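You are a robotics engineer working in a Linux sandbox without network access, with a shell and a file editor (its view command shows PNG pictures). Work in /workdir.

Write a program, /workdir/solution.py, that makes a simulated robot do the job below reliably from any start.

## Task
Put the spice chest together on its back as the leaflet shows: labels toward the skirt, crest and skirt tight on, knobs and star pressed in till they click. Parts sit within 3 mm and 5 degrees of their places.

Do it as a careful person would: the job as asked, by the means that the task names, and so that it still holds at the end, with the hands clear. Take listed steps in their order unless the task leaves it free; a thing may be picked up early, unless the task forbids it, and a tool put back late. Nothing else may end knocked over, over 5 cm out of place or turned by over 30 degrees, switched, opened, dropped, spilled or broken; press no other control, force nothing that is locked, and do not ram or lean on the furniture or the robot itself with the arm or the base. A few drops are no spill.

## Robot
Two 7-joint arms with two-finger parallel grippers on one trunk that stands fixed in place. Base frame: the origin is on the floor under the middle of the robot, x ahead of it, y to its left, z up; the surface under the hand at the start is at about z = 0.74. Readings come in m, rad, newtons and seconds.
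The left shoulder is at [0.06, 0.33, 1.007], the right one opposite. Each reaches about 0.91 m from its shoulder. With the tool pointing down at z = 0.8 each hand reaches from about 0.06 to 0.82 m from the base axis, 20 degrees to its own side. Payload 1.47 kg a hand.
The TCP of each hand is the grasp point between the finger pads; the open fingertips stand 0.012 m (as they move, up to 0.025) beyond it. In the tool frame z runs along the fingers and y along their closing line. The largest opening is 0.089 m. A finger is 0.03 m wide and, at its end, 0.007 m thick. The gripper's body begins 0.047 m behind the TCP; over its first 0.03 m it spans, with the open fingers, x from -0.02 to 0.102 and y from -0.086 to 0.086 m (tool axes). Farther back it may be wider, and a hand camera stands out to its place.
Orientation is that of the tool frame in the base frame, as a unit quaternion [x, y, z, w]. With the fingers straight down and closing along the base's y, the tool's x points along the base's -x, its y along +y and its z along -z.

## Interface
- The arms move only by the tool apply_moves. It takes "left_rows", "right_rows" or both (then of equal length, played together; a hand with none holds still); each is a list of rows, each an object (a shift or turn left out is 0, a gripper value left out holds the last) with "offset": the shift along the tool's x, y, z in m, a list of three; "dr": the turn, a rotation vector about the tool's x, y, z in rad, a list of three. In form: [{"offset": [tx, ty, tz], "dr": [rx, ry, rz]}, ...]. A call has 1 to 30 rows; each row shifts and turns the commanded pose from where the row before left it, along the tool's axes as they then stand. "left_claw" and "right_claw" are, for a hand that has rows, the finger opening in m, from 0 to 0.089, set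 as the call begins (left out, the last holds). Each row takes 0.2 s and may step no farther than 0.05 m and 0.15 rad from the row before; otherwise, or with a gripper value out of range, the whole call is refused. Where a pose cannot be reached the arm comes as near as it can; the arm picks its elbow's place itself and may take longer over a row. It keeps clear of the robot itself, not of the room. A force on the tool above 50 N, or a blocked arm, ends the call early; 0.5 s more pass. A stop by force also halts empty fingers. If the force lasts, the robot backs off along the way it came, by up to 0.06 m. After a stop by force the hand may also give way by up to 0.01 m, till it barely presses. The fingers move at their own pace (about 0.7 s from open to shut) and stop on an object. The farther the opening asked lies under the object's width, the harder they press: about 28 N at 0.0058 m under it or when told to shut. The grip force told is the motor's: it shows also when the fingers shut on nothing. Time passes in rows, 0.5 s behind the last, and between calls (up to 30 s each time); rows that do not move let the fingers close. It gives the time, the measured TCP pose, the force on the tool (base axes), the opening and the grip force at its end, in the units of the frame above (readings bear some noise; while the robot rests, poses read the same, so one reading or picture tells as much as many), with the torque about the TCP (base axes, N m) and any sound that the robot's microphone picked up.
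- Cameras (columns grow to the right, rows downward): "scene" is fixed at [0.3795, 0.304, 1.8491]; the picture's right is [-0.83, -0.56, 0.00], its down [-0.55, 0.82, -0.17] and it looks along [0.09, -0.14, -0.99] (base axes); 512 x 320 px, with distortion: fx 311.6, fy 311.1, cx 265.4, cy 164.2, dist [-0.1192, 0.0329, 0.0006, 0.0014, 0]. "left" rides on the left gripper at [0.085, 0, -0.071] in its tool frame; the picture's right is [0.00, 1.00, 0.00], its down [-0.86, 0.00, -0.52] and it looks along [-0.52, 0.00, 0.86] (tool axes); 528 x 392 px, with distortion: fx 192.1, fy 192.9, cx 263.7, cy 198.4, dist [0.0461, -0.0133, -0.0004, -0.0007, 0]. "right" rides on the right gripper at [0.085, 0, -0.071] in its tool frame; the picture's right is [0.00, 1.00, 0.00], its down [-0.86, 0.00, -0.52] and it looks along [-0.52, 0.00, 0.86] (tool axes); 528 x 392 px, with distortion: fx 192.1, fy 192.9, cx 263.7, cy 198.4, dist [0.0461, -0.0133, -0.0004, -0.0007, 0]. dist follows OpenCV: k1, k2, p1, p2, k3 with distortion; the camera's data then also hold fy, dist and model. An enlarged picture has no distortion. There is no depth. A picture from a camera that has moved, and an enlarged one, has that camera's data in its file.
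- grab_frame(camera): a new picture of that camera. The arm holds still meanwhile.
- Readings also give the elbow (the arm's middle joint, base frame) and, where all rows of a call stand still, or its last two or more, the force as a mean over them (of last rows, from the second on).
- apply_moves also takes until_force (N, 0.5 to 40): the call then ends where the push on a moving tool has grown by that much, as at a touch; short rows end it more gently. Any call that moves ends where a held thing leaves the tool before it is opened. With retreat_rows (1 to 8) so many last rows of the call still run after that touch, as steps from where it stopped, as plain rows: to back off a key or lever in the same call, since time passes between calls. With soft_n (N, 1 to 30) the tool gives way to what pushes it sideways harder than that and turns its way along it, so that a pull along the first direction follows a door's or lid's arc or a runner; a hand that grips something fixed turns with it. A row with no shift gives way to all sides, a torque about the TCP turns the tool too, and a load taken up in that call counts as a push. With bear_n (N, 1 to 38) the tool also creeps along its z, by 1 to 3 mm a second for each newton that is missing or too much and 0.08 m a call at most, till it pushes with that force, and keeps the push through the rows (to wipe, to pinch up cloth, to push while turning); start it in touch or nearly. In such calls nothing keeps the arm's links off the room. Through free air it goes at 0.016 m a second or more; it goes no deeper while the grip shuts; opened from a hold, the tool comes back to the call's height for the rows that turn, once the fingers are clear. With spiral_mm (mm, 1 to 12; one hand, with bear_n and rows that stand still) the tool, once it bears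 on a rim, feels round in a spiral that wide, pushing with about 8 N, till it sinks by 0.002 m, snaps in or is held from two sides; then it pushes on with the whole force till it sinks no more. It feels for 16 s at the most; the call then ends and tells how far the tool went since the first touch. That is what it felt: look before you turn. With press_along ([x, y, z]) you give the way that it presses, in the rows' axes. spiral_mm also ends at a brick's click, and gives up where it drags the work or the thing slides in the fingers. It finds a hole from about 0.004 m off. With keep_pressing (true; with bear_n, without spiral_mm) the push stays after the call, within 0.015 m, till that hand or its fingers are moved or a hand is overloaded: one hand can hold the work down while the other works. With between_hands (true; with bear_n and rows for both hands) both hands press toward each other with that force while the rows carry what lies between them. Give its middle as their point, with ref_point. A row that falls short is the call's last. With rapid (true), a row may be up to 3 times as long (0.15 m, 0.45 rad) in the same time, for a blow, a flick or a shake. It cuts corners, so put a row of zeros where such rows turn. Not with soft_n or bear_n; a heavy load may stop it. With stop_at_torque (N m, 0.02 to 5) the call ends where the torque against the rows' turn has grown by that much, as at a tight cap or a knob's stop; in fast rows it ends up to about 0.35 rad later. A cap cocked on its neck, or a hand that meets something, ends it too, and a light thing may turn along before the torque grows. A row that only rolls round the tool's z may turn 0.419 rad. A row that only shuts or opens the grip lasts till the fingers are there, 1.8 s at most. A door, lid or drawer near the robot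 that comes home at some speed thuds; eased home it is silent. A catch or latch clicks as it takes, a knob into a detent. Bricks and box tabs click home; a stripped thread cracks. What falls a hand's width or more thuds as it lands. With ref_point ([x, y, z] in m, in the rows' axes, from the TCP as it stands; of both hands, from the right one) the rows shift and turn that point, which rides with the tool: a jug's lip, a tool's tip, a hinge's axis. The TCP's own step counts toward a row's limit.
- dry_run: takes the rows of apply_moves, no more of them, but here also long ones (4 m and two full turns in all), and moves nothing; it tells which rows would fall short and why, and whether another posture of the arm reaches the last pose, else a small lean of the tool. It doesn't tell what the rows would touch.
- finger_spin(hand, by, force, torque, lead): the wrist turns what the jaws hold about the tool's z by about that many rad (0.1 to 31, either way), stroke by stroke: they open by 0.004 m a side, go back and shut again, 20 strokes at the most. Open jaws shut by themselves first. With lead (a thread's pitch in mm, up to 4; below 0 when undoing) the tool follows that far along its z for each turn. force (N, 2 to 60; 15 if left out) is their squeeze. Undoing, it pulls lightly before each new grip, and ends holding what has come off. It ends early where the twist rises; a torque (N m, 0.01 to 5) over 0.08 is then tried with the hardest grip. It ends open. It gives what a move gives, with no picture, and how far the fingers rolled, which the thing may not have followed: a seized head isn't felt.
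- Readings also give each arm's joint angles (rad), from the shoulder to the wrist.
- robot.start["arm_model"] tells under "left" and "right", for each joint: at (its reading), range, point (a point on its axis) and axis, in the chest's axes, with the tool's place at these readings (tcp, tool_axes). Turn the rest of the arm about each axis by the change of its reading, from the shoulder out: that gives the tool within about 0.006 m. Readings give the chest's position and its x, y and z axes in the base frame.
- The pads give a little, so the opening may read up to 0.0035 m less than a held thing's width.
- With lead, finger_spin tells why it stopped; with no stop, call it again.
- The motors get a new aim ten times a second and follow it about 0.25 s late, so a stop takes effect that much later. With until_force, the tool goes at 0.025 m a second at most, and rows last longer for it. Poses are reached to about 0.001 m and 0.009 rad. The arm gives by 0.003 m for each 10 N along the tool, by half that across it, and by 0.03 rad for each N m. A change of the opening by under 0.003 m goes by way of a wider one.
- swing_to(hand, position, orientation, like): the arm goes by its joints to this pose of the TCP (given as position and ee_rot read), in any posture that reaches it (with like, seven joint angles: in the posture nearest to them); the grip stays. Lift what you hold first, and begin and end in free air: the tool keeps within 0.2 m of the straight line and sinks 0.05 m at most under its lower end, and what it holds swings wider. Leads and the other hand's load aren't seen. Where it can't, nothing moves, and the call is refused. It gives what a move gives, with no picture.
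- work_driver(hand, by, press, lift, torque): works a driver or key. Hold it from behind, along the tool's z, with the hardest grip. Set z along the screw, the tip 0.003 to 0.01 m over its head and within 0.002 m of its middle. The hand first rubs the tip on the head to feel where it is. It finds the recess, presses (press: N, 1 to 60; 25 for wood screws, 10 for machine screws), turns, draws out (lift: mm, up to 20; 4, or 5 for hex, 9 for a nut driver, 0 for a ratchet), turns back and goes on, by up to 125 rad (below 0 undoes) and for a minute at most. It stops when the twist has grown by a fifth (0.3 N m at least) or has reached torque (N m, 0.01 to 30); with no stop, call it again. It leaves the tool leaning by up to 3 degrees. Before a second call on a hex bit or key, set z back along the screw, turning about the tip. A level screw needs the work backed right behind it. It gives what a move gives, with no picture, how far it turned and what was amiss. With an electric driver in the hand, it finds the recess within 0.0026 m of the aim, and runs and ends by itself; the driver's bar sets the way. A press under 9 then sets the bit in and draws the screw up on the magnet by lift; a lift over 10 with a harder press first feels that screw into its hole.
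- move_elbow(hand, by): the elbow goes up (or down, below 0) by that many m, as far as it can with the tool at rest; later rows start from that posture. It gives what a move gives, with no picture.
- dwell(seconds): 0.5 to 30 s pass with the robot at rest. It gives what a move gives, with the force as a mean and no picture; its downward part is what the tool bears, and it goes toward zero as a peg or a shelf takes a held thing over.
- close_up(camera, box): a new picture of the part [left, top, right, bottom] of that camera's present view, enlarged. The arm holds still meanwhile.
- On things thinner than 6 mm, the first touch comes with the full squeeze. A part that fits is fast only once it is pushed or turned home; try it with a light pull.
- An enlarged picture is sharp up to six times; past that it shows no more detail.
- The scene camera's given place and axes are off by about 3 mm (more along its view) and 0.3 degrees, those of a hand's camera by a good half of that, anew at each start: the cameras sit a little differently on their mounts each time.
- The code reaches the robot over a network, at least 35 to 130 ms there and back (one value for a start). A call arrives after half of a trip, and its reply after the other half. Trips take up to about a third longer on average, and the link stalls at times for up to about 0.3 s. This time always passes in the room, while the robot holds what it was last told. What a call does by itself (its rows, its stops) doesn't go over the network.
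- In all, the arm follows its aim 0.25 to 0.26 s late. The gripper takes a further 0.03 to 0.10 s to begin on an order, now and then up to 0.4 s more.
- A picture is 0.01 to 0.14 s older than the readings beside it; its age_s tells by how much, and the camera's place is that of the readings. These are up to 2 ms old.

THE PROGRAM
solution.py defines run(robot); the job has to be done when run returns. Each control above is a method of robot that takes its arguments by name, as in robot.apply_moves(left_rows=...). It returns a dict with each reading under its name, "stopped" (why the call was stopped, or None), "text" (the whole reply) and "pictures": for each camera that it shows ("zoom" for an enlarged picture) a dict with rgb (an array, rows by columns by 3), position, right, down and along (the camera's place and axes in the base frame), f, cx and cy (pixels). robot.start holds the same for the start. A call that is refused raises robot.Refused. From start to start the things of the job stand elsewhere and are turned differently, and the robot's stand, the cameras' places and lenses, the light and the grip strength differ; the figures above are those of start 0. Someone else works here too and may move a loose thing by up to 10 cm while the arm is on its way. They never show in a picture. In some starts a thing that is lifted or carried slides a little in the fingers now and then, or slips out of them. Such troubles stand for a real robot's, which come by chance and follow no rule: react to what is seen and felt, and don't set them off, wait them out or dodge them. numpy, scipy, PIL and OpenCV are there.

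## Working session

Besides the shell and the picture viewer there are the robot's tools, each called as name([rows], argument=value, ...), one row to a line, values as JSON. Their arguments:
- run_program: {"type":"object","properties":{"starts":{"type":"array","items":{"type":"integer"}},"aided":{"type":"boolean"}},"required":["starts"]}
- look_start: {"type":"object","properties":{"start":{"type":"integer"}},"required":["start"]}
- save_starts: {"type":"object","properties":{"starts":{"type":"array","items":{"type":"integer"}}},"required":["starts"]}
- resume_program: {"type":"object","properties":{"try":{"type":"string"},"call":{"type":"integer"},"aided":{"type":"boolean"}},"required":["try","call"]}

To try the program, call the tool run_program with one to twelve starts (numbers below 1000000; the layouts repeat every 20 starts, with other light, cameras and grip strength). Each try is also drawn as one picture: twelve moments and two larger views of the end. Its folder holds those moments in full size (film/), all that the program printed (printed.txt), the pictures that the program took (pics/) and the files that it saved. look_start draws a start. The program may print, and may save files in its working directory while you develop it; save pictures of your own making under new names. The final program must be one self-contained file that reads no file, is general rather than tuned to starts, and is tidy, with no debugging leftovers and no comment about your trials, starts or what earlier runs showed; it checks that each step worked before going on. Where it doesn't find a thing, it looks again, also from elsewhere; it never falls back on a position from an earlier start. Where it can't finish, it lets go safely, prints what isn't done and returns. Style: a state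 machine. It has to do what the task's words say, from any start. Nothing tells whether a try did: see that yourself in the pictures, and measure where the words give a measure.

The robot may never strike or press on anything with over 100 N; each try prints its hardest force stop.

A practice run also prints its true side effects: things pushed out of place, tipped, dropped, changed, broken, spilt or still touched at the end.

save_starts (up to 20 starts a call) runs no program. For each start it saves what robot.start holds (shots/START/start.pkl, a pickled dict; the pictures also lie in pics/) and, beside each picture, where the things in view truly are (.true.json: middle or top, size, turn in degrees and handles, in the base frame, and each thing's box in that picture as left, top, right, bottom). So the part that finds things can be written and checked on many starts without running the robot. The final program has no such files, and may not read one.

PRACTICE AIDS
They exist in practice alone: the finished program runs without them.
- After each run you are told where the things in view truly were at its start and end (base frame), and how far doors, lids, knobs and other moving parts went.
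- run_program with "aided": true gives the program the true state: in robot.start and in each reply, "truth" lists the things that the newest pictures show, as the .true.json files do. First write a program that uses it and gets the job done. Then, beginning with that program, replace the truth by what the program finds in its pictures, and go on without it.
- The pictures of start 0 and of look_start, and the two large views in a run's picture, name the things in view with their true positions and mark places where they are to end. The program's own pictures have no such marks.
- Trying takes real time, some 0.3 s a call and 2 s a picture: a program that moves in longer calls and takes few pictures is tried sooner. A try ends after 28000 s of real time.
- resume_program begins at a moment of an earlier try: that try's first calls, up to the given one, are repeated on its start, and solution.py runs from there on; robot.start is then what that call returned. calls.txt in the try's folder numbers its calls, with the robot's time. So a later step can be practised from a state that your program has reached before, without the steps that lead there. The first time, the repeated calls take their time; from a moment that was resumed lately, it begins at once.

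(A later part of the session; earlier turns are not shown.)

```bash
cd /workdir; cat src/00_head.py src/10_geometry.py src/50_arm.py src/55_parts.py
```

```text
"""Assembles the spice chest on its back, in the order of the leaflet.

The program is a state machine (class Job). It surveys the table with the hand cameras, fits a
model of every part to the pictures, and then places one part after the other. Each step looks
again before it grips and before it lets go, and is checked before the next one begins.

Units are metres, radians and newtons. A pose is a 4 x 4 matrix in the robot's base frame.
"""
import collections
import contextlib
import enum
import functools
import itertools
import re
from dataclasses import dataclass, field
from typing import NamedTuple

import cv2
import numpy as np
from scipy import ndimage
from scipy.optimize import least_squares
from scipy.spatial import ConvexHull
from scipy.spatial.transform import Rotation

MM = 0.001
DEG = np.pi / 180
TABLE = 0.74
X, Y, Z = np.eye(3)


# ---------------------------------------------------------------------------------------------
# Geometry
# ---------------------------------------------------------------------------------------------

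def pose(position=(0, 0, 0), rotation=np.eye(3)):
    """Pose or poses from positions (..., 3) and rotation matrices (..., 3, 3)."""
    position, rotation = np.asarray(position, float), np.asarray(rotation, float)
    result = np.zeros(np.broadcast_shapes(position.shape[:-1], rotation.shape[:-2]) + (4, 4))
    result[..., :3, :3], result[..., :3, 3], result[..., 3, 3] = rotation, position, 1
    return result


def shift(x=0.0, y=0.0, z=0.0):
    return pose(np.stack(np.broadcast_arrays(x, y, z), -1))


def turn(axis, angle):
    """Pose or poses that turn about a unit axis through the origin."""
    angle = np.asarray(angle, float)[..., None, None]
    cross = np.cross(np.eye(3), axis)
    return pose(rotation=np.eye(3) + np.sin(angle) * cross + (1 - np.cos(angle)) * cross @ cross)


def twist(vector):
    """Pose or poses from six numbers: a shift and a rotation vector."""
    vector = np.asarray(vector, float)
    rotation = Rotation.from_rotvec(vector[..., 3:].reshape(-1, 3)).as_matrix()
    return pose(vector[..., :3], rotation.reshape(vector.shape[:-1] + (3, 3)))


def untwist(frame):
    vector = Rotation.from_matrix(frame[..., :3, :3].reshape(-1, 3, 3)).as_rotvec()
    return np.concatenate([frame[..., :3, 3], vector.reshape(frame.shape[:-2] + (3,))], -1)


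def inverse(frame):
    back = np.swapaxes(frame[..., :3, :3], -1, -2)
    return pose(-(back @ frame[..., :3, 3:])[..., 0], back)


def rotate(frame, vectors):
    return vectors @ np.swapaxes(frame[..., :3, :3], -1, -2)


def place(frame, points):
    """Points (n, 3) of a frame, or of many frames, in the frame's parent."""
    return rotate(frame, points) + frame[..., None, :3, 3]


def product(*stacks):
    """All products of one pose from each stack, as one stack."""
    result = np.eye(4)[None]
    for stack in stacks:
        result = (result[:, None] @ np.reshape(stack, (1, -1, 4, 4))).reshape(-1, 4, 4)
    return result


def norm(vectors):
    return np.linalg.norm(vectors, axis=-1)


def unit(vectors):
    return vectors / np.maximum(norm(vectors), 1e-12)[..., None]


def wrap(angle):
    return (angle + np.pi) % (2 * np.pi) - np.pi


def round_the_clock(count):
    return turn(Z, np.arange(count) * 2 * np.pi / count)


def raised(frame, height):
    return shift(z=height) @ frame


def apart(a, b):
    """Distance and angle between poses."""
    trace = np.einsum('...ij,...ij->...', a[..., :3, :3], b[..., :3, :3])
    return norm(a[..., :3, 3] - b[..., :3, 3]), np.arccos(np.clip((trace - 1) / 2, -1, 1))


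def lean(frame):
    """Angle between a frame's z axis and the vertical."""
    return np.arccos(np.clip(frame[..., 2, 2], -1, 1))


DOWN = turn(X, np.pi)


# ---------------------------------------------------------------------------------------------
# The robot
# ---------------------------------------------------------------------------------------------

class Setback(Exception):
    """A step didn't go as it should; the state machine takes stock and tries again."""


class Arm:
    """One arm: its latest readings, the pose that it was last told to take, and its plain moves."""

    WIDEST = 0.089
    ROW_TIME = 0.2

    def __init__(self, rig, side, start):
        self.rig, self.side = rig, side
        self.chain = Chain(start, side)
        self.lens = Lens()
        self.load = self.hold = None
        self.read(start)
        self.aim = self.tool
        self.mounts = [inverse(self.tool) @ View(start['pictures'][side], self.lens).given]
        self.mount = self.mounts[0]

    def read(self, reply):
        side = self.side
        self.tool = pose(reply[side + '_position'], Rotation.from_quat(reply[side + '_ee_rot']).as_matrix())
        self.joints = np.array(reply[side + '_joint angles'])
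        self.width = reply[side + '_grip_width']
        self.force = np.array(reply[side + '_ft_force'])
        self.torque = np.array(reply[side + '_torque'])
        self.carry_along()

    def carry_along(self):
        if self.load:
            self.load.put(self.tool @ inverse(self.hold.tool))

    def take(self, thing, hold):
        """Notes what is held now, and how; with None, that nothing is."""
        if self.load:
            self.load.held = False
        self.load, self.hold = thing, hold
        if thing:
            thing.held = thing.handled = True
            self.carry_along()

    def feels(self, width):
        """Whether the fingers have closed on something that wide."""
        return max(width - 4.5 * MM, 2 * MM) < self.width < width + 3.5 * MM

    def reachable(self, target):
        """The target, leaned outward and drawn in no more than the arm needs, and the posture for it."""
        outward = unit((target[:3, 3] - self.chain.shoulder) * (1, 1, 0))
        steps = np.arange(24)
        tried = (pose(target[:3, 3] - np.outer(np.maximum(steps - 9, 0) * 0.012, outward))
                 @ turn(np.cross(outward, Z), np.minimum(steps, 9) * 1.5 * DEG) @ pose(rotation=target[:3, :3]))
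        joints, good = self.chain.solve(tried)
        if not good.any():
            return target, joints[0]
        return tried[good.argmax()], joints[good.argmax()]

    def line(self, targets, speed, turning=0.6):
        """The poses, one for each row, on the straight way to the target, or from target to target."""
        path = self.aim[None]
        for target in np.reshape(targets, (-1, 4, 4)):
            step = untwist(inverse(path[-1]) @ target)
            count = max(1, int(np.ceil(max(norm(step[:3]) / speed, norm(step[3:]) / turning) / self.ROW_TIME)))
            path = np.r_[path, path[-1] @ twist(np.outer(np.arange(1, count + 1) / count, step))]
        return path[1:]

    def play(self, path, claw=None, **options):
        """Goes through the poses. Tells why it was stopped, if it was."""
        if claw is not None:
            options[self.side + '_claw'] = float(np.clip(claw, 0, self.WIDEST))
        for first in range(0, len(path), 30):
            poses = np.concatenate([[self.aim], path[first:first + 30]])
            steps = untwist(inverse(poses[:-1]) @ poses[1:]).round(7)
            rows = [{'offset': step[:3].tolist(), 'dr': step[3:].tolist()} for step in steps]
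            reply = self.rig.call('apply_moves', **{self.side + '_rows': rows}, **options)
            self.aim = self.tool if reply['stopped'] or 'out of reach' in reply['text'] else poses[-1]
            distance, angle = apart(self.aim, poses[-1])
            if reply['stopped'] or distance > 5 * MM or angle > 0.04:
                return reply['stopped'] or 'out of reach'
        return None

    def glide(self, target, speed=0.15, claw=None):
        """Goes straight through free air."""
        stopped = self.play(self.line(target, speed), claw)
        if stopped:
            raise Setback(f'the {self.side} arm was stopped: {stopped}')

    def feel(self, target, force, speed=0.025, claw=None):
        """Goes straight and slowly till it meets that force. Tells whether it was stopped."""
        return bool(self.play(self.line(target, speed, 0.3), claw, until_force=force))

    def rise(self, height):
        self.glide(self.reachable(raised(self.aim, height))[0])

    def rock(self, goal, axes, size):
        """Goes to a pose close by in a sway that dies away, so that an edge finds its way past a rim."""
        share = np.arange(1, 31) / 30
        sway = np.sin(np.outer(share, [10 * np.pi, 8 * np.pi, 0])) * size * np.minimum(4 * (1 - share), 1)[:, None]
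        rest = np.outer(np.maximum(1 - 1.3 * share, 0), self.aim[:3, 3] - goal[:3, 3])
        self.play(pose(sway @ axes.T + rest) @ goal, until_force=18)

    def grip(self, width):
        self.play(self.aim[None], claw=width)

    def swing(self, target, joints):
        """Goes by the joints. Tells whether the robot took the order."""
        orientation = Rotation.from_matrix(target[:3, :3]).as_quat()
        try:
            reply = self.rig.call('swing_to', hand=self.side, position=target[:3, 3].tolist(),
                                  orientation=orientation.tolist(), like=joints.tolist())
        except self.rig.robot.Refused:
            return False
        self.aim = self.tool if reply['stopped'] else target
        if reply['stopped']:
            raise Setback(f'the {self.side} arm was stopped: {reply["stopped"]}')
        return True

    def sweep(self, target, joints):
        """Goes the way of a swing, but by rows and gently, as far as the arm follows them."""
        path = self.chain.forward(np.linspace(self.joints, joints, 12)[1:-1])[0]
        stopped = self.play(self.line([*path, target], 0.2))
        if stopped not in (None, 'out of reach'):
            raise Setback(f'the {self.side} arm was stopped: {stopped}')

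    def view(self, picture):
        """A view from a picture of this hand's camera, whose place tells the tool's pose more finely."""
        view = View(picture, self.lens)
        if len(self.mounts) < 30:
            self.mounts.append(inverse(self.tool) @ view.given)
            self.mount = self.mounts[0] @ twist(untwist(inverse(self.mounts[0]) @ np.array(self.mounts)).mean(0))
        self.tool = view.given @ inverse(self.mount)
        self.carry_along()
        view.hands = [(Hand.at(arm.width), arm.tool) for arm in self.rig.arms]
        view.loads = {arm.load: arm.load.frame for arm in self.rig.arms if arm.load}
        return view

    def look(self, points=None):
        """A new view; enlarged round the points, if that is worth while."""
        if points is not None:
            whole = View(self.rig.start['pictures'][self.side], self.lens)
            whole.given = self.tool @ self.mount
            pixels, inside = whole.project(np.reshape(points, (-1, 3)))
            if inside.any():
                pixels = np.clip(pixels, 0, whole.size)
                half = max(np.max((np.ptp(pixels, axis=0) / 2 + 8) / whole.size), 0.13) * whole.size
                if half[0] < 0.42 * whole.size[0]:
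                    middle = np.clip((pixels.min(0) + pixels.max(0)) / 2, half, whole.size - half)
                    corners = np.r_[middle - half, middle + half].round().astype(int).tolist()
                    return self.view(self.rig.robot.close_up(camera=self.side, box=corners)['pictures']['zoom'])
        return self.view(self.rig.robot.grab_frame(camera=self.side)['pictures'][self.side])


class Rig:
    """The robot with its two arms."""

    def __init__(self, robot):
        self.robot, self.start = robot, robot.start
        self.sounds, self.active = [], None
        self.arms = self.left, self.right = [Arm(self, side, robot.start) for side in ('left', 'right')]

    def call(self, control, **arguments):
        reply = getattr(self.robot, control)(**arguments)
        for arm in self.arms:
            arm.read(reply)
        for line in reply['text'].splitlines():
            if line.startswith('heard'):
                self.sounds += re.findall(r'snap|click|pop', line)
        return reply

    @property
    def holder(self):
        return next((arm for arm in self.arms if arm.load), None)

    @property
    def lookers(self):
        """The arms that may go and look: a hand that holds something is not sent aside for the other."""
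        return [self.holder] if self.holder else self.arms

    def other(self, arm):
        return self.right if arm is self.left else self.left


# ---------------------------------------------------------------------------------------------
# The parts, and how they can be gripped
# ---------------------------------------------------------------------------------------------

@dataclass(eq=False)
class Grip:
    """The tool's pose in a part's frame, the width between the pads, and the price of using it."""
    tool: np.ndarray
    width: float
    cost: float = 0.0


def pinches(point, width, yaws, tilts, depth, side=0, cost=0.0):
    """Grips round a point that lies so deep behind the fingertips and so far off their middle (mm, degrees)."""
    tools = product(pose(np.multiply(point, MM)), turn(Z, np.radians(yaws)), DOWN, turn(Y, np.radians(tilts)),
                    shift(side * MM, 0, depth * MM - fingertip(width * MM)))
    return [Grip(tool, width * MM, cost) for tool in tools]


def either_way(*angles):
    return sorted({sign * angle for angle in angles for sign in (-1, 1)})


@dataclass(eq=False)
class Kind:
    """What parts of one sort have in common."""
    shape: Shape
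    symmetry: int = 1               # it looks the same in so many turns about its z axis
    tumbles: tuple = ()             # other ways to lie than upright: degrees about its x, after a turn about its z
    grips: tuple = ()
    give: tuple = (Z, 0, 0)         # closing fingers may turn it about this axis by so many degrees; lying, by so many
    steady: tuple = (0,)            # the ways to lie in which it may be put down on the table

    def __post_init__(self):
        self.twins = round_the_clock(self.symmetry)
        rests = np.array([turn(X, tilt * DEG) @ turn(Z, spin * DEG) for tilt, spin in ((0, 0), *self.tumbles)])
        self.rests = shift(z=-place(rests, self.shape.corners)[..., 2].min(-1)) @ rests


def drawer_kind(colour):
    grips = pinches((0, 0, 25), 55.8, (90, 270), either_way(120, 135, 150, 165, 180), 10, cost=0.45)
    for width, yaws, cost in (50, (0, 180), 0), (60, (90, 270), 0.05):
        grips += pinches((0, 0, 62), width, yaws, either_way(0, 15, 30), 12, cost=cost)
        grips += pinches((0, 0, 62), width, yaws, either_way(0, 15, 30, 45, 60, 75, 90), 5, cost=cost + 0.15)
    return Kind(drawer_shape(colour), tumbles=((88, 0), (88, 90), (88, 180), (88, 270), (180, 0)), grips=grips,
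                give=(Z, 20, 30), steady=range(6))


def knob_kind():
    tilts = np.arange(-165, 181, 15)
    grips = pinches((0, 0, 20), 19.1, 0, 0, 8.5)
    for side, depth in [*itertools.product((0, -9, 9), (6.5, 4)), (0, 2)]:
        grips += pinches((0, 0, 20), 19.1, 0, tilts, depth, side, 0.01 * abs(side) + 0.04 * (8.5 - depth))
    return Kind(knob_shape(), 12, ((72, 0), (90, 0), (137, 0), (180, 0)), grips, (Z, 0, 30), (1, 2, 3))


def star_kind():
    """The star is gripped between one point and two or, where it stands on edge, between two opposite points."""
    grips = (pinches((0, 2, 14), 37.9, (0, 180), 0, 4) + pinches((0, 2, 17), 37.9, (0, 180), (-15, 0, 15), 3.5, cost=0.1)
             + pinches((0, 2, 15), 37.9, (0, 180), either_way(30, 90), 6, cost=0.4))
    for height, tilts, side in (15, (30, 45, 60), 9), (10, (150,), -7):
        for sign in (-1, 1):
            grips += pinches((0, 6.5, height), 39.9, (90, 270), np.multiply(sign, tilts), 4.5, sign * side, 0.4)
    return Kind(star_shape(), 5, ((28.5, 0), (90, 0), (180, 0)), grips, (Z, 8, 30), (1, 2))


def board_kind(outline, marks=()):
    apex, end = outline[0][1], outline[-1][1]
    grips = pinches((0, apex / 2, 8), apex, (0, 180), 0, 5.5)
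    grips += pinches((0, apex / 2, 10), apex, (0, 180), (-15, 15), 3.5, cost=0.2)
    for x in (-94, 94):
        grips += pinches((x, end / 2, 8), end, (0, 180), 0, 5.5, cost=1.2)
    return Kind(board_shape(outline, marks), grips=grips, give=(Z, 10, 0))


def fingertip_push(yaw, cost):
    """How shut fingertips, turned by so many degrees, stand behind a point that they push along -y."""
    return Grip(shift(y=16 * MM if yaw % 180 else 13 * MM) @ turn(Z, yaw * DEG) @ DOWN, 0, cost)


PUSHES = [fingertip_push(yaw + half, cost) for half in (0, 180) for yaw, cost in ((90, 0), (80, 0.3), (100, 0.3), (0, 0.3))]


def divider_kind(shape, depth, asides):
    """A standing divider is pinched by its faces; one that lies flat is spanned from edge to edge, off its middle."""
    grips = pinches((0, 0, 56 - depth / 2), 6, (0, 180), (-15, 0, 15), depth / 2)
    for x in either_way(*asides):
        spans = pinches((x, -28, 0), 56, (0, 180), 0, 1.5, cost=0.01 * (abs(x) - min(asides)))
        grips += [Grip(turn(X, -np.pi / 2) @ grip.tool, grip.width, grip.cost) for grip in spans]
    return Kind(shape, 2, ((90, 0),), grips, (X, 7, 0), (1,))


def case_kind():
    return Kind(case_shape(), 2, grips=pinches((0, 57.5, 45), 14.8, (0, 180), (-15, 0, 15), 15))


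class Thing:
    """Something on the table. One that sits in a host is part of the host's shape and moves with it."""

    def __init__(self, name, kind):
        self.name, self.kind = name, kind
        self.host, self.local, self.guests = None, None, []
        self.held = self.handled = False
        self.shapes = {frozenset(): kind.shape}

    @property
    def root(self):
        return self.host.root if self.host else self

    @property
    def frame(self):
        """Its pose, or None while that isn't known."""
        if self.host is None:
            return self.local
        return None if self.root.local is None else self.host.frame @ self.local

    @property
    def shape(self):
        key = frozenset((guest.shape, guest.local.tobytes()) for guest in self.guests)
        if key not in self.shapes:
            self.shapes[key] = self.kind.shape.joined([(guest.shape, guest.local) for guest in self.guests])
        return self.shapes[key]

    @property
    def middle(self):
        return place(self.frame, self.shape.middle[None])[0]

    @property
    def corners(self):
        return place(self.frame, self.shape.corners)

    @property
    def bearings(self):
        """The four turns about the vertical that face its sides."""
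        side = self.frame[:3, np.abs(self.frame[2, :2]).argmin()]
        return turn(Z, np.arctan2(side[1], side[0])) @ round_the_clock(4)

    def put(self, local, host=None):
        """Notes its pose: in the host's frame if it has one."""
        if self.host:
            self.host.guests.remove(self)
        if host:
            host.guests.append(self)
        self.host, self.local = host, local

    def turn_round(self):
        """Takes the other end of a symmetric thing for its front; nothing really moves."""
        half = turn(Z, np.pi)
        self.local = self.local @ half
        for guest in self.guests:
            guest.local = half @ guest.local

    @contextlib.contextmanager
    def by_itself(self):
        """For a while it doesn't count as part of its host."""
        local, host = self.local, self.host
        self.put(self.frame)
        try:
            yield
        finally:
            self.put(local, host)
```

```bash
cd /workdir; sed -n 1,360p src/80_job.py
```

```text
# ---------------------------------------------------------------------------------------------
# The job
# ---------------------------------------------------------------------------------------------

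MEETING = shift(0.48, 0, 0.97)      # where one hand passes a part to the other


class State(enum.Enum):
    """Each state is handled by the method of Job that has its name, which returns the next state."""
    SURVEY = 'look over the whole table'
    SEARCH = 'look round one place'
    CHOOSE = 'decide what comes next'
    APPROACH = 'go over a part and look at it'
    GRIP = 'grip it and lift it'
    CARRY = 'take it over its next place and look at both'
    HAND_OVER = 'pass a divider that lay flat to the other hand, which pinches its faces'
    LEVEL = 'set a divider straight in the fingers'
    PLACE = 'put it in or down, and let go'
    CHECK = 'see that it is where it should be'
    PRESS = 'press it home from above'
    NUDGE = 'push free a part that cannot be gripped as it lies'
    PUSH = 'push a board onto the case'
    INSPECT = 'look over the finished chest'
    RECOVER = 'get clear after a setback'
    STOP = 'let go and stand clear'


class Job:
    """The state machine."""

    PATIENCE = 14       # setbacks with one part before the job is given up
    MOST_STEPS = 500    # the whole job takes about 150
    TIGHT = 2.2 * MM    # a board whose gap looks narrower than this is on

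    def __init__(self, robot):
        self.rig, self.scene = Rig(robot), Scene()
        self.pilot, self.planner = Pilot(self.rig, self.scene), Planner(self.scene, self.rig.arms)
        scene = self.scene
        self.steps = [[scene.long], scene.shorts, scene.boards, scene.drawers, [scene.star], scene.knobs]
        self.done, self.pressed = set(), set()
        self.setbacks, self.moves = collections.Counter(), collections.Counter()
        self.surveys = self.looks = 0
        self.squared_up = False
        self.part = self.stance = self.shove = None
        self.goals, self.must_stop = [], False
        self.tumbled = self.crooked = False
        self.focus = None       # where to search

    def run(self):
        state = State.SURVEY
        for _ in range(self.MOST_STEPS):
            if state is State.STOP:
                break
            try:
                state = getattr(self, state.name.lower())()
            except (Setback, self.rig.robot.Refused) as setback:
                state = self.note(setback, State.RECOVER)
        self.stop()

    def note(self, setback, state):
        """Counts a setback; goes on with that state unless there were too many."""
        print(f'{self.part.name if self.part else "table"}: {setback}')
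        self.setbacks[self.part] += 1
        return state if self.setbacks[self.part] <= self.PATIENCE else State.STOP

    # Where the parts belong

    def board_seat(self, board):
        return turn(Z, 0 if board is self.scene.crest else np.pi) @ shift(y=CASE_SIDE)

    def board_offset(self, board):
        """How a board lies off its seat: along the case, away from it, and turned."""
        return untwist(inverse(self.scene.case.frame @ self.board_seat(board)) @ board.frame)[[0, 1, 5]]

    def lined_up(self, board):
        if board.frame is None or lean(board.frame) > 3 * DEG:
            return False
        along, gap, angle = self.board_offset(board)
        return abs(along) < 12 * MM and -6 * MM < gap < 65 * MM and abs(angle) < 8 * DEG

    def is_on(self, board, play):
        return self.lined_up(board) and self.board_offset(board)[1] < play

    def seats(self, part):
        """The free spots in which a part may end."""
        scene = self.scene
        if part in scene.boards:
            return [Spot(self.board_seat(part) @ shift(y=gap), scene.case, cost=5 * (gap - BOARD_GAPS[0]))
                    for gap in BOARD_GAPS]
        if part is scene.star:
            seat = Spot(shift(0, 28.5 * MM, BOARD_THICKNESS - PEG), scene.crest, PEG, 4 * MM, open_side=Y)
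            return [seat] if scene.crest in self.done else []
        if part in scene.knobs:
            return [Spot(shift(0, 4 * MM, DRAWER_HEIGHT - PEG), drawer, PEG, 4 * MM) for drawer in scene.drawers
                    if drawer in self.done and drawer.guests in ([], [part])]
        if part in scene.drawers:
            row, column = divmod(scene.drawers.index(part), 3)
            locals_, drop = [shift((column - 1) * CELL_X, (1 - 2 * row) * CELL_Y)], 27 * MM
        elif part in scene.shorts:
            taken = [other.local[0, 3] for other in scene.shorts if other in self.done]
            locals_ = [shift(x) @ turn(Z, np.pi / 2) for x in (-GROOVE, GROOVE) if all(x * t < 0 for t in taken)]
            drop = 27 * MM
        else:
            locals_, drop = [np.eye(4)], 0
        return [Spot(raised(local, CASE_FLOOR), scene.case, CASE_TOP - CASE_FLOOR, drop) for local in locals_]

    # Finding things

    def survey(self):
        scene, views = self.scene, []
        for arm in self.rig.lookers:
            own = self.pilot.survey(arm, self.surveys)
            if not self.surveys:
                calibrate(arm.lens, own)
            views += own
        if not self.surveys:
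            scene.explore(views, [arm.lens for arm in self.rig.arms])
        else:
            scene.review(views)
        self.surveys += 1
        self.adopt(views)
        return self.resume()

    def search(self):
        known = self.scene.standing()
        views = self.pilot.look_round(np.r_[self.focus[:2], TABLE + 0.02])
        self.scene.review(views, self.focus + np.array([[-0.17], [0.17]]))
        self.adopt(views)
        wanted = known + [self.scene.case] + [self.part] * (self.part is not None)
        return State.SURVEY if any(thing.frame is None for thing in wanted) else self.resume()

    def adopt(self, views):
        """The part that was last handled may be in its place after all."""
        part = self.part
        if part is None or part is self.scene.case or part.host or part.held:
            return
        found = part.frame
        for spot in self.seats(part):
            if spot.depth and spot.host.frame is not None:
                part.put(spot.local, spot.host)
                near = (found is not None and norm(found[:2, 3] - part.frame[:2, 3]) < 7 * MM
                        and apart(found @ part.kind.twins, part.frame)[1].min() < 0.3)
                if near or self.proud(part, views) is not None:
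                    return
        part.put(found)

    def resume(self):
        if self.rig.holder is None:
            return State.CHOOSE
        self.orient()
        if any(goal.host and goal.host.frame is None for goal in self.goals):
            return self.note('its place is not to be seen', State.SURVEY)
        return State.CARRY

    def lost(self, thing, why):
        """Forgets where a thing is, to search round where it was."""
        self.focus = thing.middle
        self.done.discard(thing)
        self.pressed.discard(thing)
        thing.put(None)
        return self.note(why, State.SEARCH)

    def misses(self, thing, views):
        """Notes the exact pose of a thing, and with the case that of its boards. Returns a state if it isn't there."""
        scene, before = self.scene, thing.frame
        riders = [board for board in scene.boards if thing is scene.case and self.is_on(board, 2 * self.TIGHT)]
        if not scene.confirm(thing, views):
            self.focus = thing.middle
            return self.note(f'the {thing.name} is not where it was', State.SEARCH)
        for board in riders:
            board.put(thing.frame @ inverse(before) @ board.frame)
            fit = scene.refit(board, views, least=0.5)
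            if fit and fit.merit > CONVINCING:
                board.put(fit.frame)
        return None

    # Deciding

    def choose(self):
        scene = self.scene
        self.part, self.looks = None, 0
        if scene.case.frame is None or scene.long.frame is None:
            return self.note('the case or the long divider is not to be seen', State.SURVEY)
        self.orient()
        self.done -= {board for board in scene.boards if not self.is_on(board, 1.5 * self.TIGHT)}
        if 'pop' in self.rig.sounds:
            self.done -= set(scene.pegs)
            self.pressed -= set(scene.pegs)
        self.rig.sounds.clear()
        if self.case_is_free and (state := self.make_room()):
            return state
        self.reserve(scene.case.frame)
        for step in self.steps:
            parts = [part for part in step if part not in self.done]
            if parts:
                return self.begin(parts)
        return State.INSPECT

    @property
    def case_is_free(self):
        """Whether the case can still be lifted, and either side of it be taken for the top."""
        return not any(map(self.lined_up, self.scene.boards)) and not self.done & set(self.scene.drawers)

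    def orient(self):
        """The case looks the same both ways round; a board that is on it tells which side is the top."""
        if self.scene.case.frame is not None and not self.scene.case.held and self.case_is_free:
            self.scene.case.turn_round()
            if self.case_is_free:
                self.scene.case.turn_round()

    def reserve(self, site):
        gaps = {board: 0 if board in self.done else BOARD_GAPS[-1] for board in self.scene.boards}
        zones = [CASE_ZONE] + [zone for board, gap in gaps.items() for zone in self.planner.lane(board, gap)]
        self.planner.reserved = [(site, zone) for zone in zones]

    def make_room(self):
        """Sees to it that the case lies with room for both boards. Returns None once it does."""
        case = self.scene.case
        sites, staying = self.planner.sites()
        if self.moves[case] >= 4:
            sites, staying = sites[staying], staying[staying]
        for site, stays in zip(sites[:40:4], staying[:40:4]):
            if stays:
                if apart(site, case.frame)[1] > 1:
                    case.turn_round()
                return None
            self.reserve(site)
            blockers = [thing for thing, blocks in self.planner.blockers(site, [CASE_ZONE]).items() if blocks]
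            if self.move_aside(blockers) or (not blockers and self.take_on(case, [Spot(site)])):
                return State.APPROACH
        return None

    def begin(self, parts):
        """Takes on one of the parts of a step or, if none can be moved, something that is in the way."""
        scene, case = self.scene, self.scene.case
        on_the_case = self.planner.blockers(case.frame, [CASE_ZONE], scene.boards)
        parts = [part for part in parts if part.handled and on_the_case.get(part)] or parts
        known = sorted((part for part in parts if part.frame is not None), key=lambda part: norm(part.middle - case.middle))
        if not known:
            self.part = parts[0]
            return self.note('it is not to be seen', State.SURVEY)
        for self.part in known:
            if self.part.host not in (None, *scene.fixtures):
                return State.PRESS
        in_the_way = []
        for part in known:
            if part in scene.boards:
                blocking = self.planner.blockers(case.frame, self.planner.lane(part), scene.boards if self.lined_up(part) else [part])
                in_the_way += [thing for thing in blocking if blocking[thing]]
                if self.lined_up(part):
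                    self.part = part
                    return State.PUSH
                if any(blocking.values()):
                    continue
            if self.take_on(part, self.seats(part)):
                return State.APPROACH
        return self.clear_away(in_the_way) or self.free(known)

    def free(self, parts):
        """Makes room round one of some parts that cannot be gripped, or pushes it away from its neighbours."""
        if state := self.shove_any([part for part in parts if part.handled]):
            return state
        for part in parts:
            middle, reach = np.r_[part.middle[:2], TABLE], (part.shape.radius + 0.04) / MM
            site, zone = pose(middle), ((-reach, -reach, -9), (reach, reach, 99))
            self.planner.reserved.append((site, zone))
            near = self.planner.blockers(site, [zone], [part, *self.done])
            if state := self.clear_away([thing for thing in near if near[thing]]):
                return state
            self.planner.reserved.pop()
        self.part = parts[0]
        return self.shove_any(parts) or self.lost(self.part.root, 'there is no way to move it')

    def clear_away(self, things):
        return State.APPROACH if self.move_aside(things) else self.shove_any(things)

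    def move_aside(self, things):
        """Takes on one of the things, to get it out of the way. None is moved about for ever."""
        return any(self.take_on(thing, self.seats(thing), must_stop=True) for thing in things if self.moves[thing] < 3)

    def shove_any(self, things):
        for thing in things:
            self.shove = thing.host is None and self.moves[thing] < 6 and self.planner.shove(thing)
            if self.shove:
                self.part = thing
                return State.NUDGE
        return None

    def take_on(self, part, goals, must_stop=False):
        """Makes a part the one to be moved next, if there is a way."""
        self.part, self.goals, self.must_stop = part, goals, must_stop
        return self.plan()

    def plan(self):
        """Finds the next stance. A drawer that has fallen over is stood up first, so that its label can be seen."""
        scene, part, goals = self.scene, self.part, self.goals
        if not part.held:
            self.tumbled = lean(part.frame) > 0.2
        if self.tumbled and part in scene.drawers:
            goals = [spot for spot in self.planner.stops(part) if lean(spot.frame) < 0.2]
        if self.tumbled and part in scene.dividers:
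            goals = goals + self.meeting_spots()
        self.stance = self.planner.plan(part, goals, self.must_stop)
        return self.stance is not None

    def meeting_spots(self):
        """Where a flat divider can be held out, with its upper edge toward an arm that reaches the case."""
        spans = {arm: norm((self.scene.case.middle - arm.chain.shoulder)[:2]) for arm in self.rig.arms}
        return [Spot(MEETING @ turn(X, -np.sign(arm.chain.shoulder[1]) * np.pi / 4),
                     cost=np.interp(span, (0.64, 0.74), (0.5, 4)), giver=self.rig.other(arm))
                for arm, span in spans.items() if span < 0.74]

    # Moving a part

    def hover(self):
        """The pose from which the hand looks before it goes down."""
        stance = self.stance
        if self.part.held:
            return raised(stance.tool, stance.spot.depth + 0.028)
        return raised(stance.tool, self.over_the_top() + 0.025)

    def over_the_top(self):
        """How far the hand has to rise from its grip to have the fingertips above the part."""
        tips = place(self.stance.tool, Hand.at(self.stance.grip.width).finger_points)
        return self.part.corners[:, 2].max() - tips[:, 2].min()

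    def in_position(self, arm):
        distance, angle = apart(self.hover(), arm.aim)
        return self.stance.arm is arm and distance < 0.02 and angle < 0.35

    def look_again(self, state):
        """The picture has changed the plan: the hand goes where the new one begins."""
        self.looks += 1
        return state if self.looks % 4 else self.note('the plan keeps changing', state)

    def approach(self):
        scene, part, arm = self.scene, self.part, self.stance.arm
        self.pilot.travel(arm, self.hover(), self.stance.opening)
        view = arm.look(part.root.corners + np.array([[[-0.015]], [[0.015]]]))
        if part.host:
            if state := self.misses(part.root, [view]):
                return state
            with part.by_itself():
                fit = scene.refit(part, [view])
            if not (fit and fit.good):
                return self.lost(part, 'it is not where it was')
            part.put(inverse(part.host.frame) @ fit.frame, part.host)
        elif not scene.identify(part, [view]):
            return self.lost(part, 'it is not where it was')
        if not self.plan():
            return self.note('there is no way to move it as it lies', State.CHOOSE)
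        return State.GRIP if self.in_position(arm) else self.look_again(State.APPROACH)

    def grip(self):
        part, stance, arm = self.part, self.stance, self.stance.arm
        above = arm.reachable(raised(stance.tool, self.over_the_top() + 5 * MM))[0]
        blocked = arm.feel([above, stance.tool], 5, claw=stance.opening)
        if not blocked or arm.tool[2, 3] < stance.tool[2, 3] + 2 * MM:
```

```bash
cd /workdir; sed -n 361,692p src/80_job.py
```

```text
            arm.grip(0)
        if not arm.feels(stance.grip.width):
            self.planner.shunned[stance.grip, arm] += 0.2
            arm.grip(stance.opening)
            raise Setback('the fingers met something on the way' if blocked else 'the fingers did not close on it')
        miss = (inverse(stance.tool) @ arm.tool)[:3, 3] * (1, 0, 1)
        self.done.discard(part)
        self.pressed.discard(part)
        arm.take(part, Grip(stance.grip.tool @ pose(miss), stance.grip.width))
        self.crooked = False
        arm.glide(stance.spot.way_out(0.022) @ arm.aim, 0.04)
        self.moves[part] += 1
        return State.CARRY if self.moves[part] < 7 else self.note('it has been moved too often', State.CARRY)

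    def see_hold(self, arm):
        """Checks that the part is still held, and notes how it sits in the fingers."""
        if not arm.feels(arm.hold.width):
            raise Setback('it is no longer held as it was')
        fit = self.scene.fit_in_hand(self.part, arm.look(self.part.corners + np.array([[[-0.01]], [[0.01]]])), arm.tool)
        if fit.good:
            arm.take(self.part, Grip(inverse(fit.frame) @ arm.tool, arm.hold.width))

    def carry(self):
        arm = self.rig.holder
        if self.crooked:
            return State.LEVEL
        if not self.plan():
            self.must_stop = not self.must_stop
            raise Setback('there is no way to put it down')
        self.pilot.travel(arm, self.hover())
        self.see_hold(arm)
        if self.stance.spot.giver:
            return State.HAND_OVER
        host = self.stance.spot.host
        if host and (state := self.misses(host.root, [arm.look()])):
            return state
        if not self.plan():
            raise Setback('there is no way to put it down')
        return State.PLACE if self.in_position(arm) else self.look_again(State.CARRY)

    def hand_over(self):
        part, giver = self.part, self.rig.holder
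        taker = self.rig.other(giver)
        aside = shift(x=-8 * MM * np.sign(giver.hold.tool[0, 3]))
        grips = [Grip(aside @ grip.tool, grip.width) for grip in part.kind.grips if lean(grip.tool @ DOWN) < 0.1]
        joints, good = taker.chain.solve(part.frame @ np.array([grip.tool for grip in grips]))
        grip, back = grips[np.argmin(np.abs(joints[:, 6]) + 10 * ~good)], shift(z=-0.09)
        tool, opening = part.frame @ grip.tool, grip.width + 0.02
        self.pilot.cross(taker, tool @ back, opening)
        if not taker.feel([tool @ shift(z=-0.035), tool], 5):
            taker.grip(0)
        if not taker.feels(grip.width):
            taker.grip(opening)
            taker.glide(tool @ back)
            raise Setback('the other hand did not get hold of it')
        hold = Grip(grip.tool @ pose((inverse(tool) @ taker.tool)[:3, 3] * (1, 0, 1)), grip.width)
        giver.grip(giver.width + GRIP_ROOM)
        giver.take(None, None)
        taker.take(part, hold)
        self.tumbled = self.must_stop = False
        giver.glide(giver.aim @ back)
        return State.CARRY

    def level(self):
        """Sets the divider's lower edge on the rim of the case, where it swivels level and shows how far it has slid."""
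        part, arm, case = self.part, self.rig.holder, self.scene.case
        self.crooked = False
        rim = shift(y=57.5 * MM) if part is self.scene.long else shift(x=97.2 * MM) @ turn(Z, np.pi / 2)
        stance = self.planner.plan(part, [Spot(raised(twin @ rim, CASE_TOP), case) for twin in case.kind.twins])
        if stance is None or stance.spot.host is not case:
            return State.CARRY
        self.pilot.travel(arm, raised(stance.tool, 0.04))
        if state := self.misses(case, [arm.look()]):
            self.crooked = True
            return state
        if not arm.feel([raised(stance.tool, 0.035), raised(stance.tool, -0.02)], 9, 0.015):
            raise Setback('it did not meet the rim of the case')
        resting = stance.spot.frame @ stance.twin
        unfelt = twist(untwist(inverse(resting) @ part.frame) * (1, 1, 0, 1, 0, 1))
        arm.take(part, Grip(inverse(resting @ unfelt) @ arm.tool, arm.hold.width))
        arm.rise(0.03)
        return State.CARRY

    def place(self):
        part, stance, arm, spot = self.part, self.stance, self.stance.arm, self.stance.spot
        self.rig.sounds.clear()
        # Should it not go in, a divider is levelled; anything else is put down and gripped anew.
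        self.crooked = part in self.scene.dividers and spot.host is not None
        self.must_stop = not self.crooked
        if spot.depth:
            self.insert(arm, stance)
        else:
            arm.feel([raised(stance.tool, 0.015), raised(stance.tool, stance.lift - 1.5 * MM)], 4)
            if arm.tool[2, 3] > stance.tool[2, 3] + 8 * MM:
                raise Setback('it met something on the way down')
        arm.grip(stance.opening)
        arm.take(None, None)
        part.put(*((spot.local @ stance.twin, spot.host) if spot.depth else (spot.frame @ stance.twin,)))
        arm.rise(self.over_the_top() - stance.lift + 0.03)
        return State.CHECK

    def lower(self, heights, force, speed=0.025):
        """Goes down to these heights over the spot, or till it meets that force. Tells the height reached."""
        arm, home = self.stance.arm, self.stance.tool
        if arm.feel(raised(home, np.array(heights)), force, speed):
            arm.aim = raised(home, arm.tool[2, 3] - home[2, 3])
        return arm.tool[2, 3] - home[2, 3]

    def rock(self, size, descent):
        arm, home = self.stance.arm, self.stance.tool
        arm.rock(raised(home, arm.aim[2, 3] - home[2, 3] - descent), self.stance.spot.frame[:3, :3], size)

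    def insert(self, arm, stance):
        """Lowers the held part into its host, as far as the fingers can go with it."""
        spot, snug = stance.spot, self.part in self.scene.dividers
        leeway = 9 * MM if snug else 4.5 * MM
        met = self.lower([spot.depth + 12 * MM, spot.depth + 1.5 * MM], 5) > spot.depth + leeway + 2 * MM
        if met and not self.clicked:
            raise Setback('it met something above its place')
        enough = stance.lift + leeway
        if snug:
            self.find_grooves(arm, stance)
            enough = max(enough, spot.depth / 2 + 4 * MM)
        force, speed = 9 if snug else 5, 0.025 if spot.depth > PEG else 0.008
        for size in (1.5 * MM, 2.5 * MM, 2.5 * MM, None):
            if self.clicked or self.lower([stance.lift or -1 * MM], force, speed) < enough or self.clicked:
                break
            if size is None:
                raise Setback('it does not go in')
            self.rock(size, 3 * MM)
        if not (snug or self.clicked):
            self.see_host(arm)

    def find_grooves(self, arm, stance):
        """Works both ends of a divider past the rim. It is drawn away from an end that catches."""
        across = stance.tool[:3, 1]
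        self.rock(2.4 * MM, 7 * MM)
        for size in (3 * MM, 4 * MM):
            pitching = arm.torque @ across
            if abs(pitching) < 0.085 and arm.force[2] < 1.6:
                break
            away = pose(np.clip(pitching / 0.1, -1, 1) * 1.2 * MM * np.cross(across, Z))
            stance.grip = Grip(stance.grip.tool @ inverse(stance.tool) @ away @ stance.tool, stance.grip.width)
            self.rock(size, 0)
        self.lower([stance.spot.depth - 12 * MM], 5, 0.012)
        if abs(arm.torque @ across) > 0.16:
            raise Setback('one end is caught on the rim')
        self.see_host(arm)

    def see_host(self, arm):
        """Makes sure that the host is still under the hand."""
        root = self.stance.spot.host.root
        fit = self.scene.refit(root, [arm.look()])
        if fit and fit.merit < 0.6 and not self.clicked:
            raise Setback(f'the {root.name} is not under it')

    def check(self):
        scene, part, views = self.scene, self.part, [self.rig.active.look()]
        if part.host is None:
            if part in scene.boards:
                scene.confirm(scene.case, views)
            return State.CHOOSE if scene.identify(part, views) else self.lost(part, 'it did not stay where it was put')
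        if state := self.misses(part.root, views):
            return state
        if not self.clicked:
            proud = self.proud(part, views)
            if proud is None:
                proud = self.proud(part, self.pilot.look_round(part.middle, 0.18))
            if proud is None:
                return self.lost(part, 'it is not in its place')
            if part.host in scene.fixtures:
                return State.CHOOSE
            if part not in self.pressed and (proud > 3 * MM or part in scene.pegs):
                return State.PRESS
        self.done.add(part)
        return State.CHOOSE

    def proud(self, part, views):
        """How far a part stands above its seat; None if it isn't in it, or is turned in it."""
        scene = self.scene
        with part.by_itself():
            fit = scene.refit(part, views, slack=SEATED)
        if not (fit and fit.good):
            return None
        offset = untwist(inverse(part.frame) @ fit.frame)
        turned = abs(offset[5]) > 4 * DEG and part not in scene.knobs
        if part in scene.drawers and not part.guests:
            with part.by_itself():
                part.put(fit.frame)
                turned |= scene.is_turned(part, views)
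        return None if norm(offset[:2]) > 3.5 * MM or turned else offset[2]

    @property
    def clicked(self):
        """Whether the part in hand is a peg that has been heard to take."""
        return self.part in self.scene.pegs and bool(self.rig.sounds) and self.rig.sounds[-1] != 'pop'

    def press(self):
        scene, part = self.scene, self.part
        tilts = np.radians(either_way(0, 15, 30, 45))
        touches = product(shift(z=part.kind.shape.corners[:, 2].max()), round_the_clock(12), DOWN,
                          turn(Y, tilts) @ shift(x=14 * MM * np.sign(tilts), z=-fingertip(0)))
        ways = part.frame @ shift(z=np.array([0.005, 0.03])) @ touches[:, None]
        arm, index = Surroundings(scene).best_way(self.rig.arms, ways)
        self.pilot.travel(arm, ways[index, 1], 0)
        if state := self.misses(part.root, [arm.look()]):
            return state
        home = part.frame @ touches[index]
        arm.feel(raised(home, 0.012), 3)
        for force in (5, 10):
            arm.feel(raised(home, -0.012), force, 0.012)
            if self.clicked:
                break
        height = arm.tool[2, 3] - home[2, 3]
        arm.rise(0.035 - height)
        arm.grip(Arm.WIDEST / 2)
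        if abs(height) > 3 * MM and not self.clicked:
            return self.note('it did not go home', State.CHECK)
        self.pressed.add(part)
        return State.CHECK

    def nudge(self):
        arm, (above, behind, end) = self.shove
        self.moves[self.part] += 1
        self.part.handled = True
        self.pilot.travel(arm, above, 0)
        if not arm.feel(behind, 4) or arm.tool[2, 3] < behind[2, 3] + 2.5 * MM:
            arm.feel(raised(end, arm.aim[2, 3] - end[2, 3]), 8)
            self.part.put(pose(arm.aim[:3, 3] - behind[:3, 3]) @ self.part.frame)
            arm.glide(pose(6 * MM * unit(behind[:3, 3] - end[:3, 3])) @ arm.aim)
        arm.rise(0.08)
        return self.lost(self.part, 'it had to be pushed free')

    def push(self):
        scene, board = self.scene, self.part
        if state := self.see_board():
            return state
        if not self.lined_up(board):
            return self.note('it no longer lies before its place', State.CHOOSE)
        along, gap, _ = self.board_offset(board)
        behind = board.kind.grips[0].width + np.array([gap + 8 * MM, gap + 8 * MM, -5.5 * MM])
        points = shift(along * np.array([1, 1, 0.5]), behind, fingertip(0) + np.array([0.045, 3.5 * MM, 3.5 * MM]))
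        ways = scene.case.frame @ self.board_seat(board) @ points @ np.array([[push.tool] for push in PUSHES])
        fees = [push.cost + self.planner.shunned[push, board] for push in PUSHES]
        arm, index = Surroundings(scene, [board]).best_way(self.rig.arms, ways, fees=fees)
        way = ways[index]
        self.pilot.travel(arm, way[0], 0)
        if arm.feel(way[1], 5) and arm.tool[2, 3] > way[1, 2, 3] + 3 * MM:
            self.planner.shunned[PUSHES[index], board] += 1
            raise Setback('the hand met something behind it')
        arm.feel(way[2], 14)
        back = pose(8 * MM * unit(way[1, :3, 3] - way[2, :3, 3])) @ arm.aim
        arm.glide([back, raised(back, 0.03)], 0.06)
        board.put(scene.case.frame @ self.board_seat(board))
        if state := self.see_board():
            return state
        along, gap, angle = self.board_offset(board)
        if abs(along) > 2.5 * MM or gap > self.TIGHT or abs(angle) > 1.5 * DEG:
            return self.note('it is not tight on', State.CHOOSE)
        self.done.add(board)
        return State.CHOOSE

    def see_board(self):
        """Looks at case and board from over their joint. Returns the next state if one of them is gone."""
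        case, board = self.scene.case, self.part
        joint = case.frame @ self.board_seat(board)
        tools = joint @ shift(0, 0.01, 0.145) @ turn(Z, np.radians([0, 45, 90, 135, 180])) @ DOWN
        arm, index = Surroundings(self.scene).best_way(self.rig.arms, tools[:, None])
        self.pilot.travel(arm, tools[index], 0)
        view = arm.look(np.r_[case.corners, board.corners])
        return self.misses(case, [view]) or self.misses(board, [view])

    # The end

    def inspect(self):
        scene = self.scene
        if not self.squared_up:
            self.squared_up = True
            self.done -= set(scene.boards)
            return State.CHOOSE
        views = self.pilot.look_round(scene.case.middle, 0.22)
        for thing in scene.case, *scene.boards:
            if state := self.misses(thing, views):
                return state
        for self.part in scene.boards:
            if not self.is_on(self.part, self.TIGHT):
                self.done.discard(self.part)
                return self.note('it is no longer tight on', State.CHOOSE)
        for self.part in scene.drawers + scene.pegs:
            if self.proud(self.part, views) is None:
                self.squared_up = False
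                return self.lost(self.part, 'it is no longer in its place')
        return State.STOP

    def recover(self):
        holder = self.rig.holder
        slipped = holder and holder.width < holder.hold.width - 5 * MM
        if slipped:
            holder.take(None, None)
        for arm in self.rig.arms:
            if arm.tool[2, 3] < TABLE + 0.15:
                arm.rise(0.05)
        if slipped:
            holder.grip(Arm.WIDEST / 2)
            return self.lost(self.part, 'it has slipped out of the fingers')
        if self.part is None or self.part.frame is None:
            return State.SURVEY
        self.focus = self.part.middle
        return State.SEARCH

    def stop(self):
        def trying():
            return contextlib.suppress(Setback, self.rig.robot.Refused)

        if arm := self.rig.holder:
            with trying():
                if self.take_on(arm.load, [], must_stop=True):
                    self.pilot.travel(arm, self.hover())
            with trying():
                arm.feel(raised(arm.aim, -0.3), 4)
            with trying():
                arm.grip(arm.width + GRIP_ROOM)
            arm.take(None, None)
        for arm in self.rig.arms:
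            with trying():
                self.pilot.park(arm)
        undone = [part.name for step in self.steps for part in step if part not in self.done]
        print('Not done: ' + ', '.join(undone) if undone else 'The spice chest is put together.')


def run(robot):
    Job(robot).run()
```

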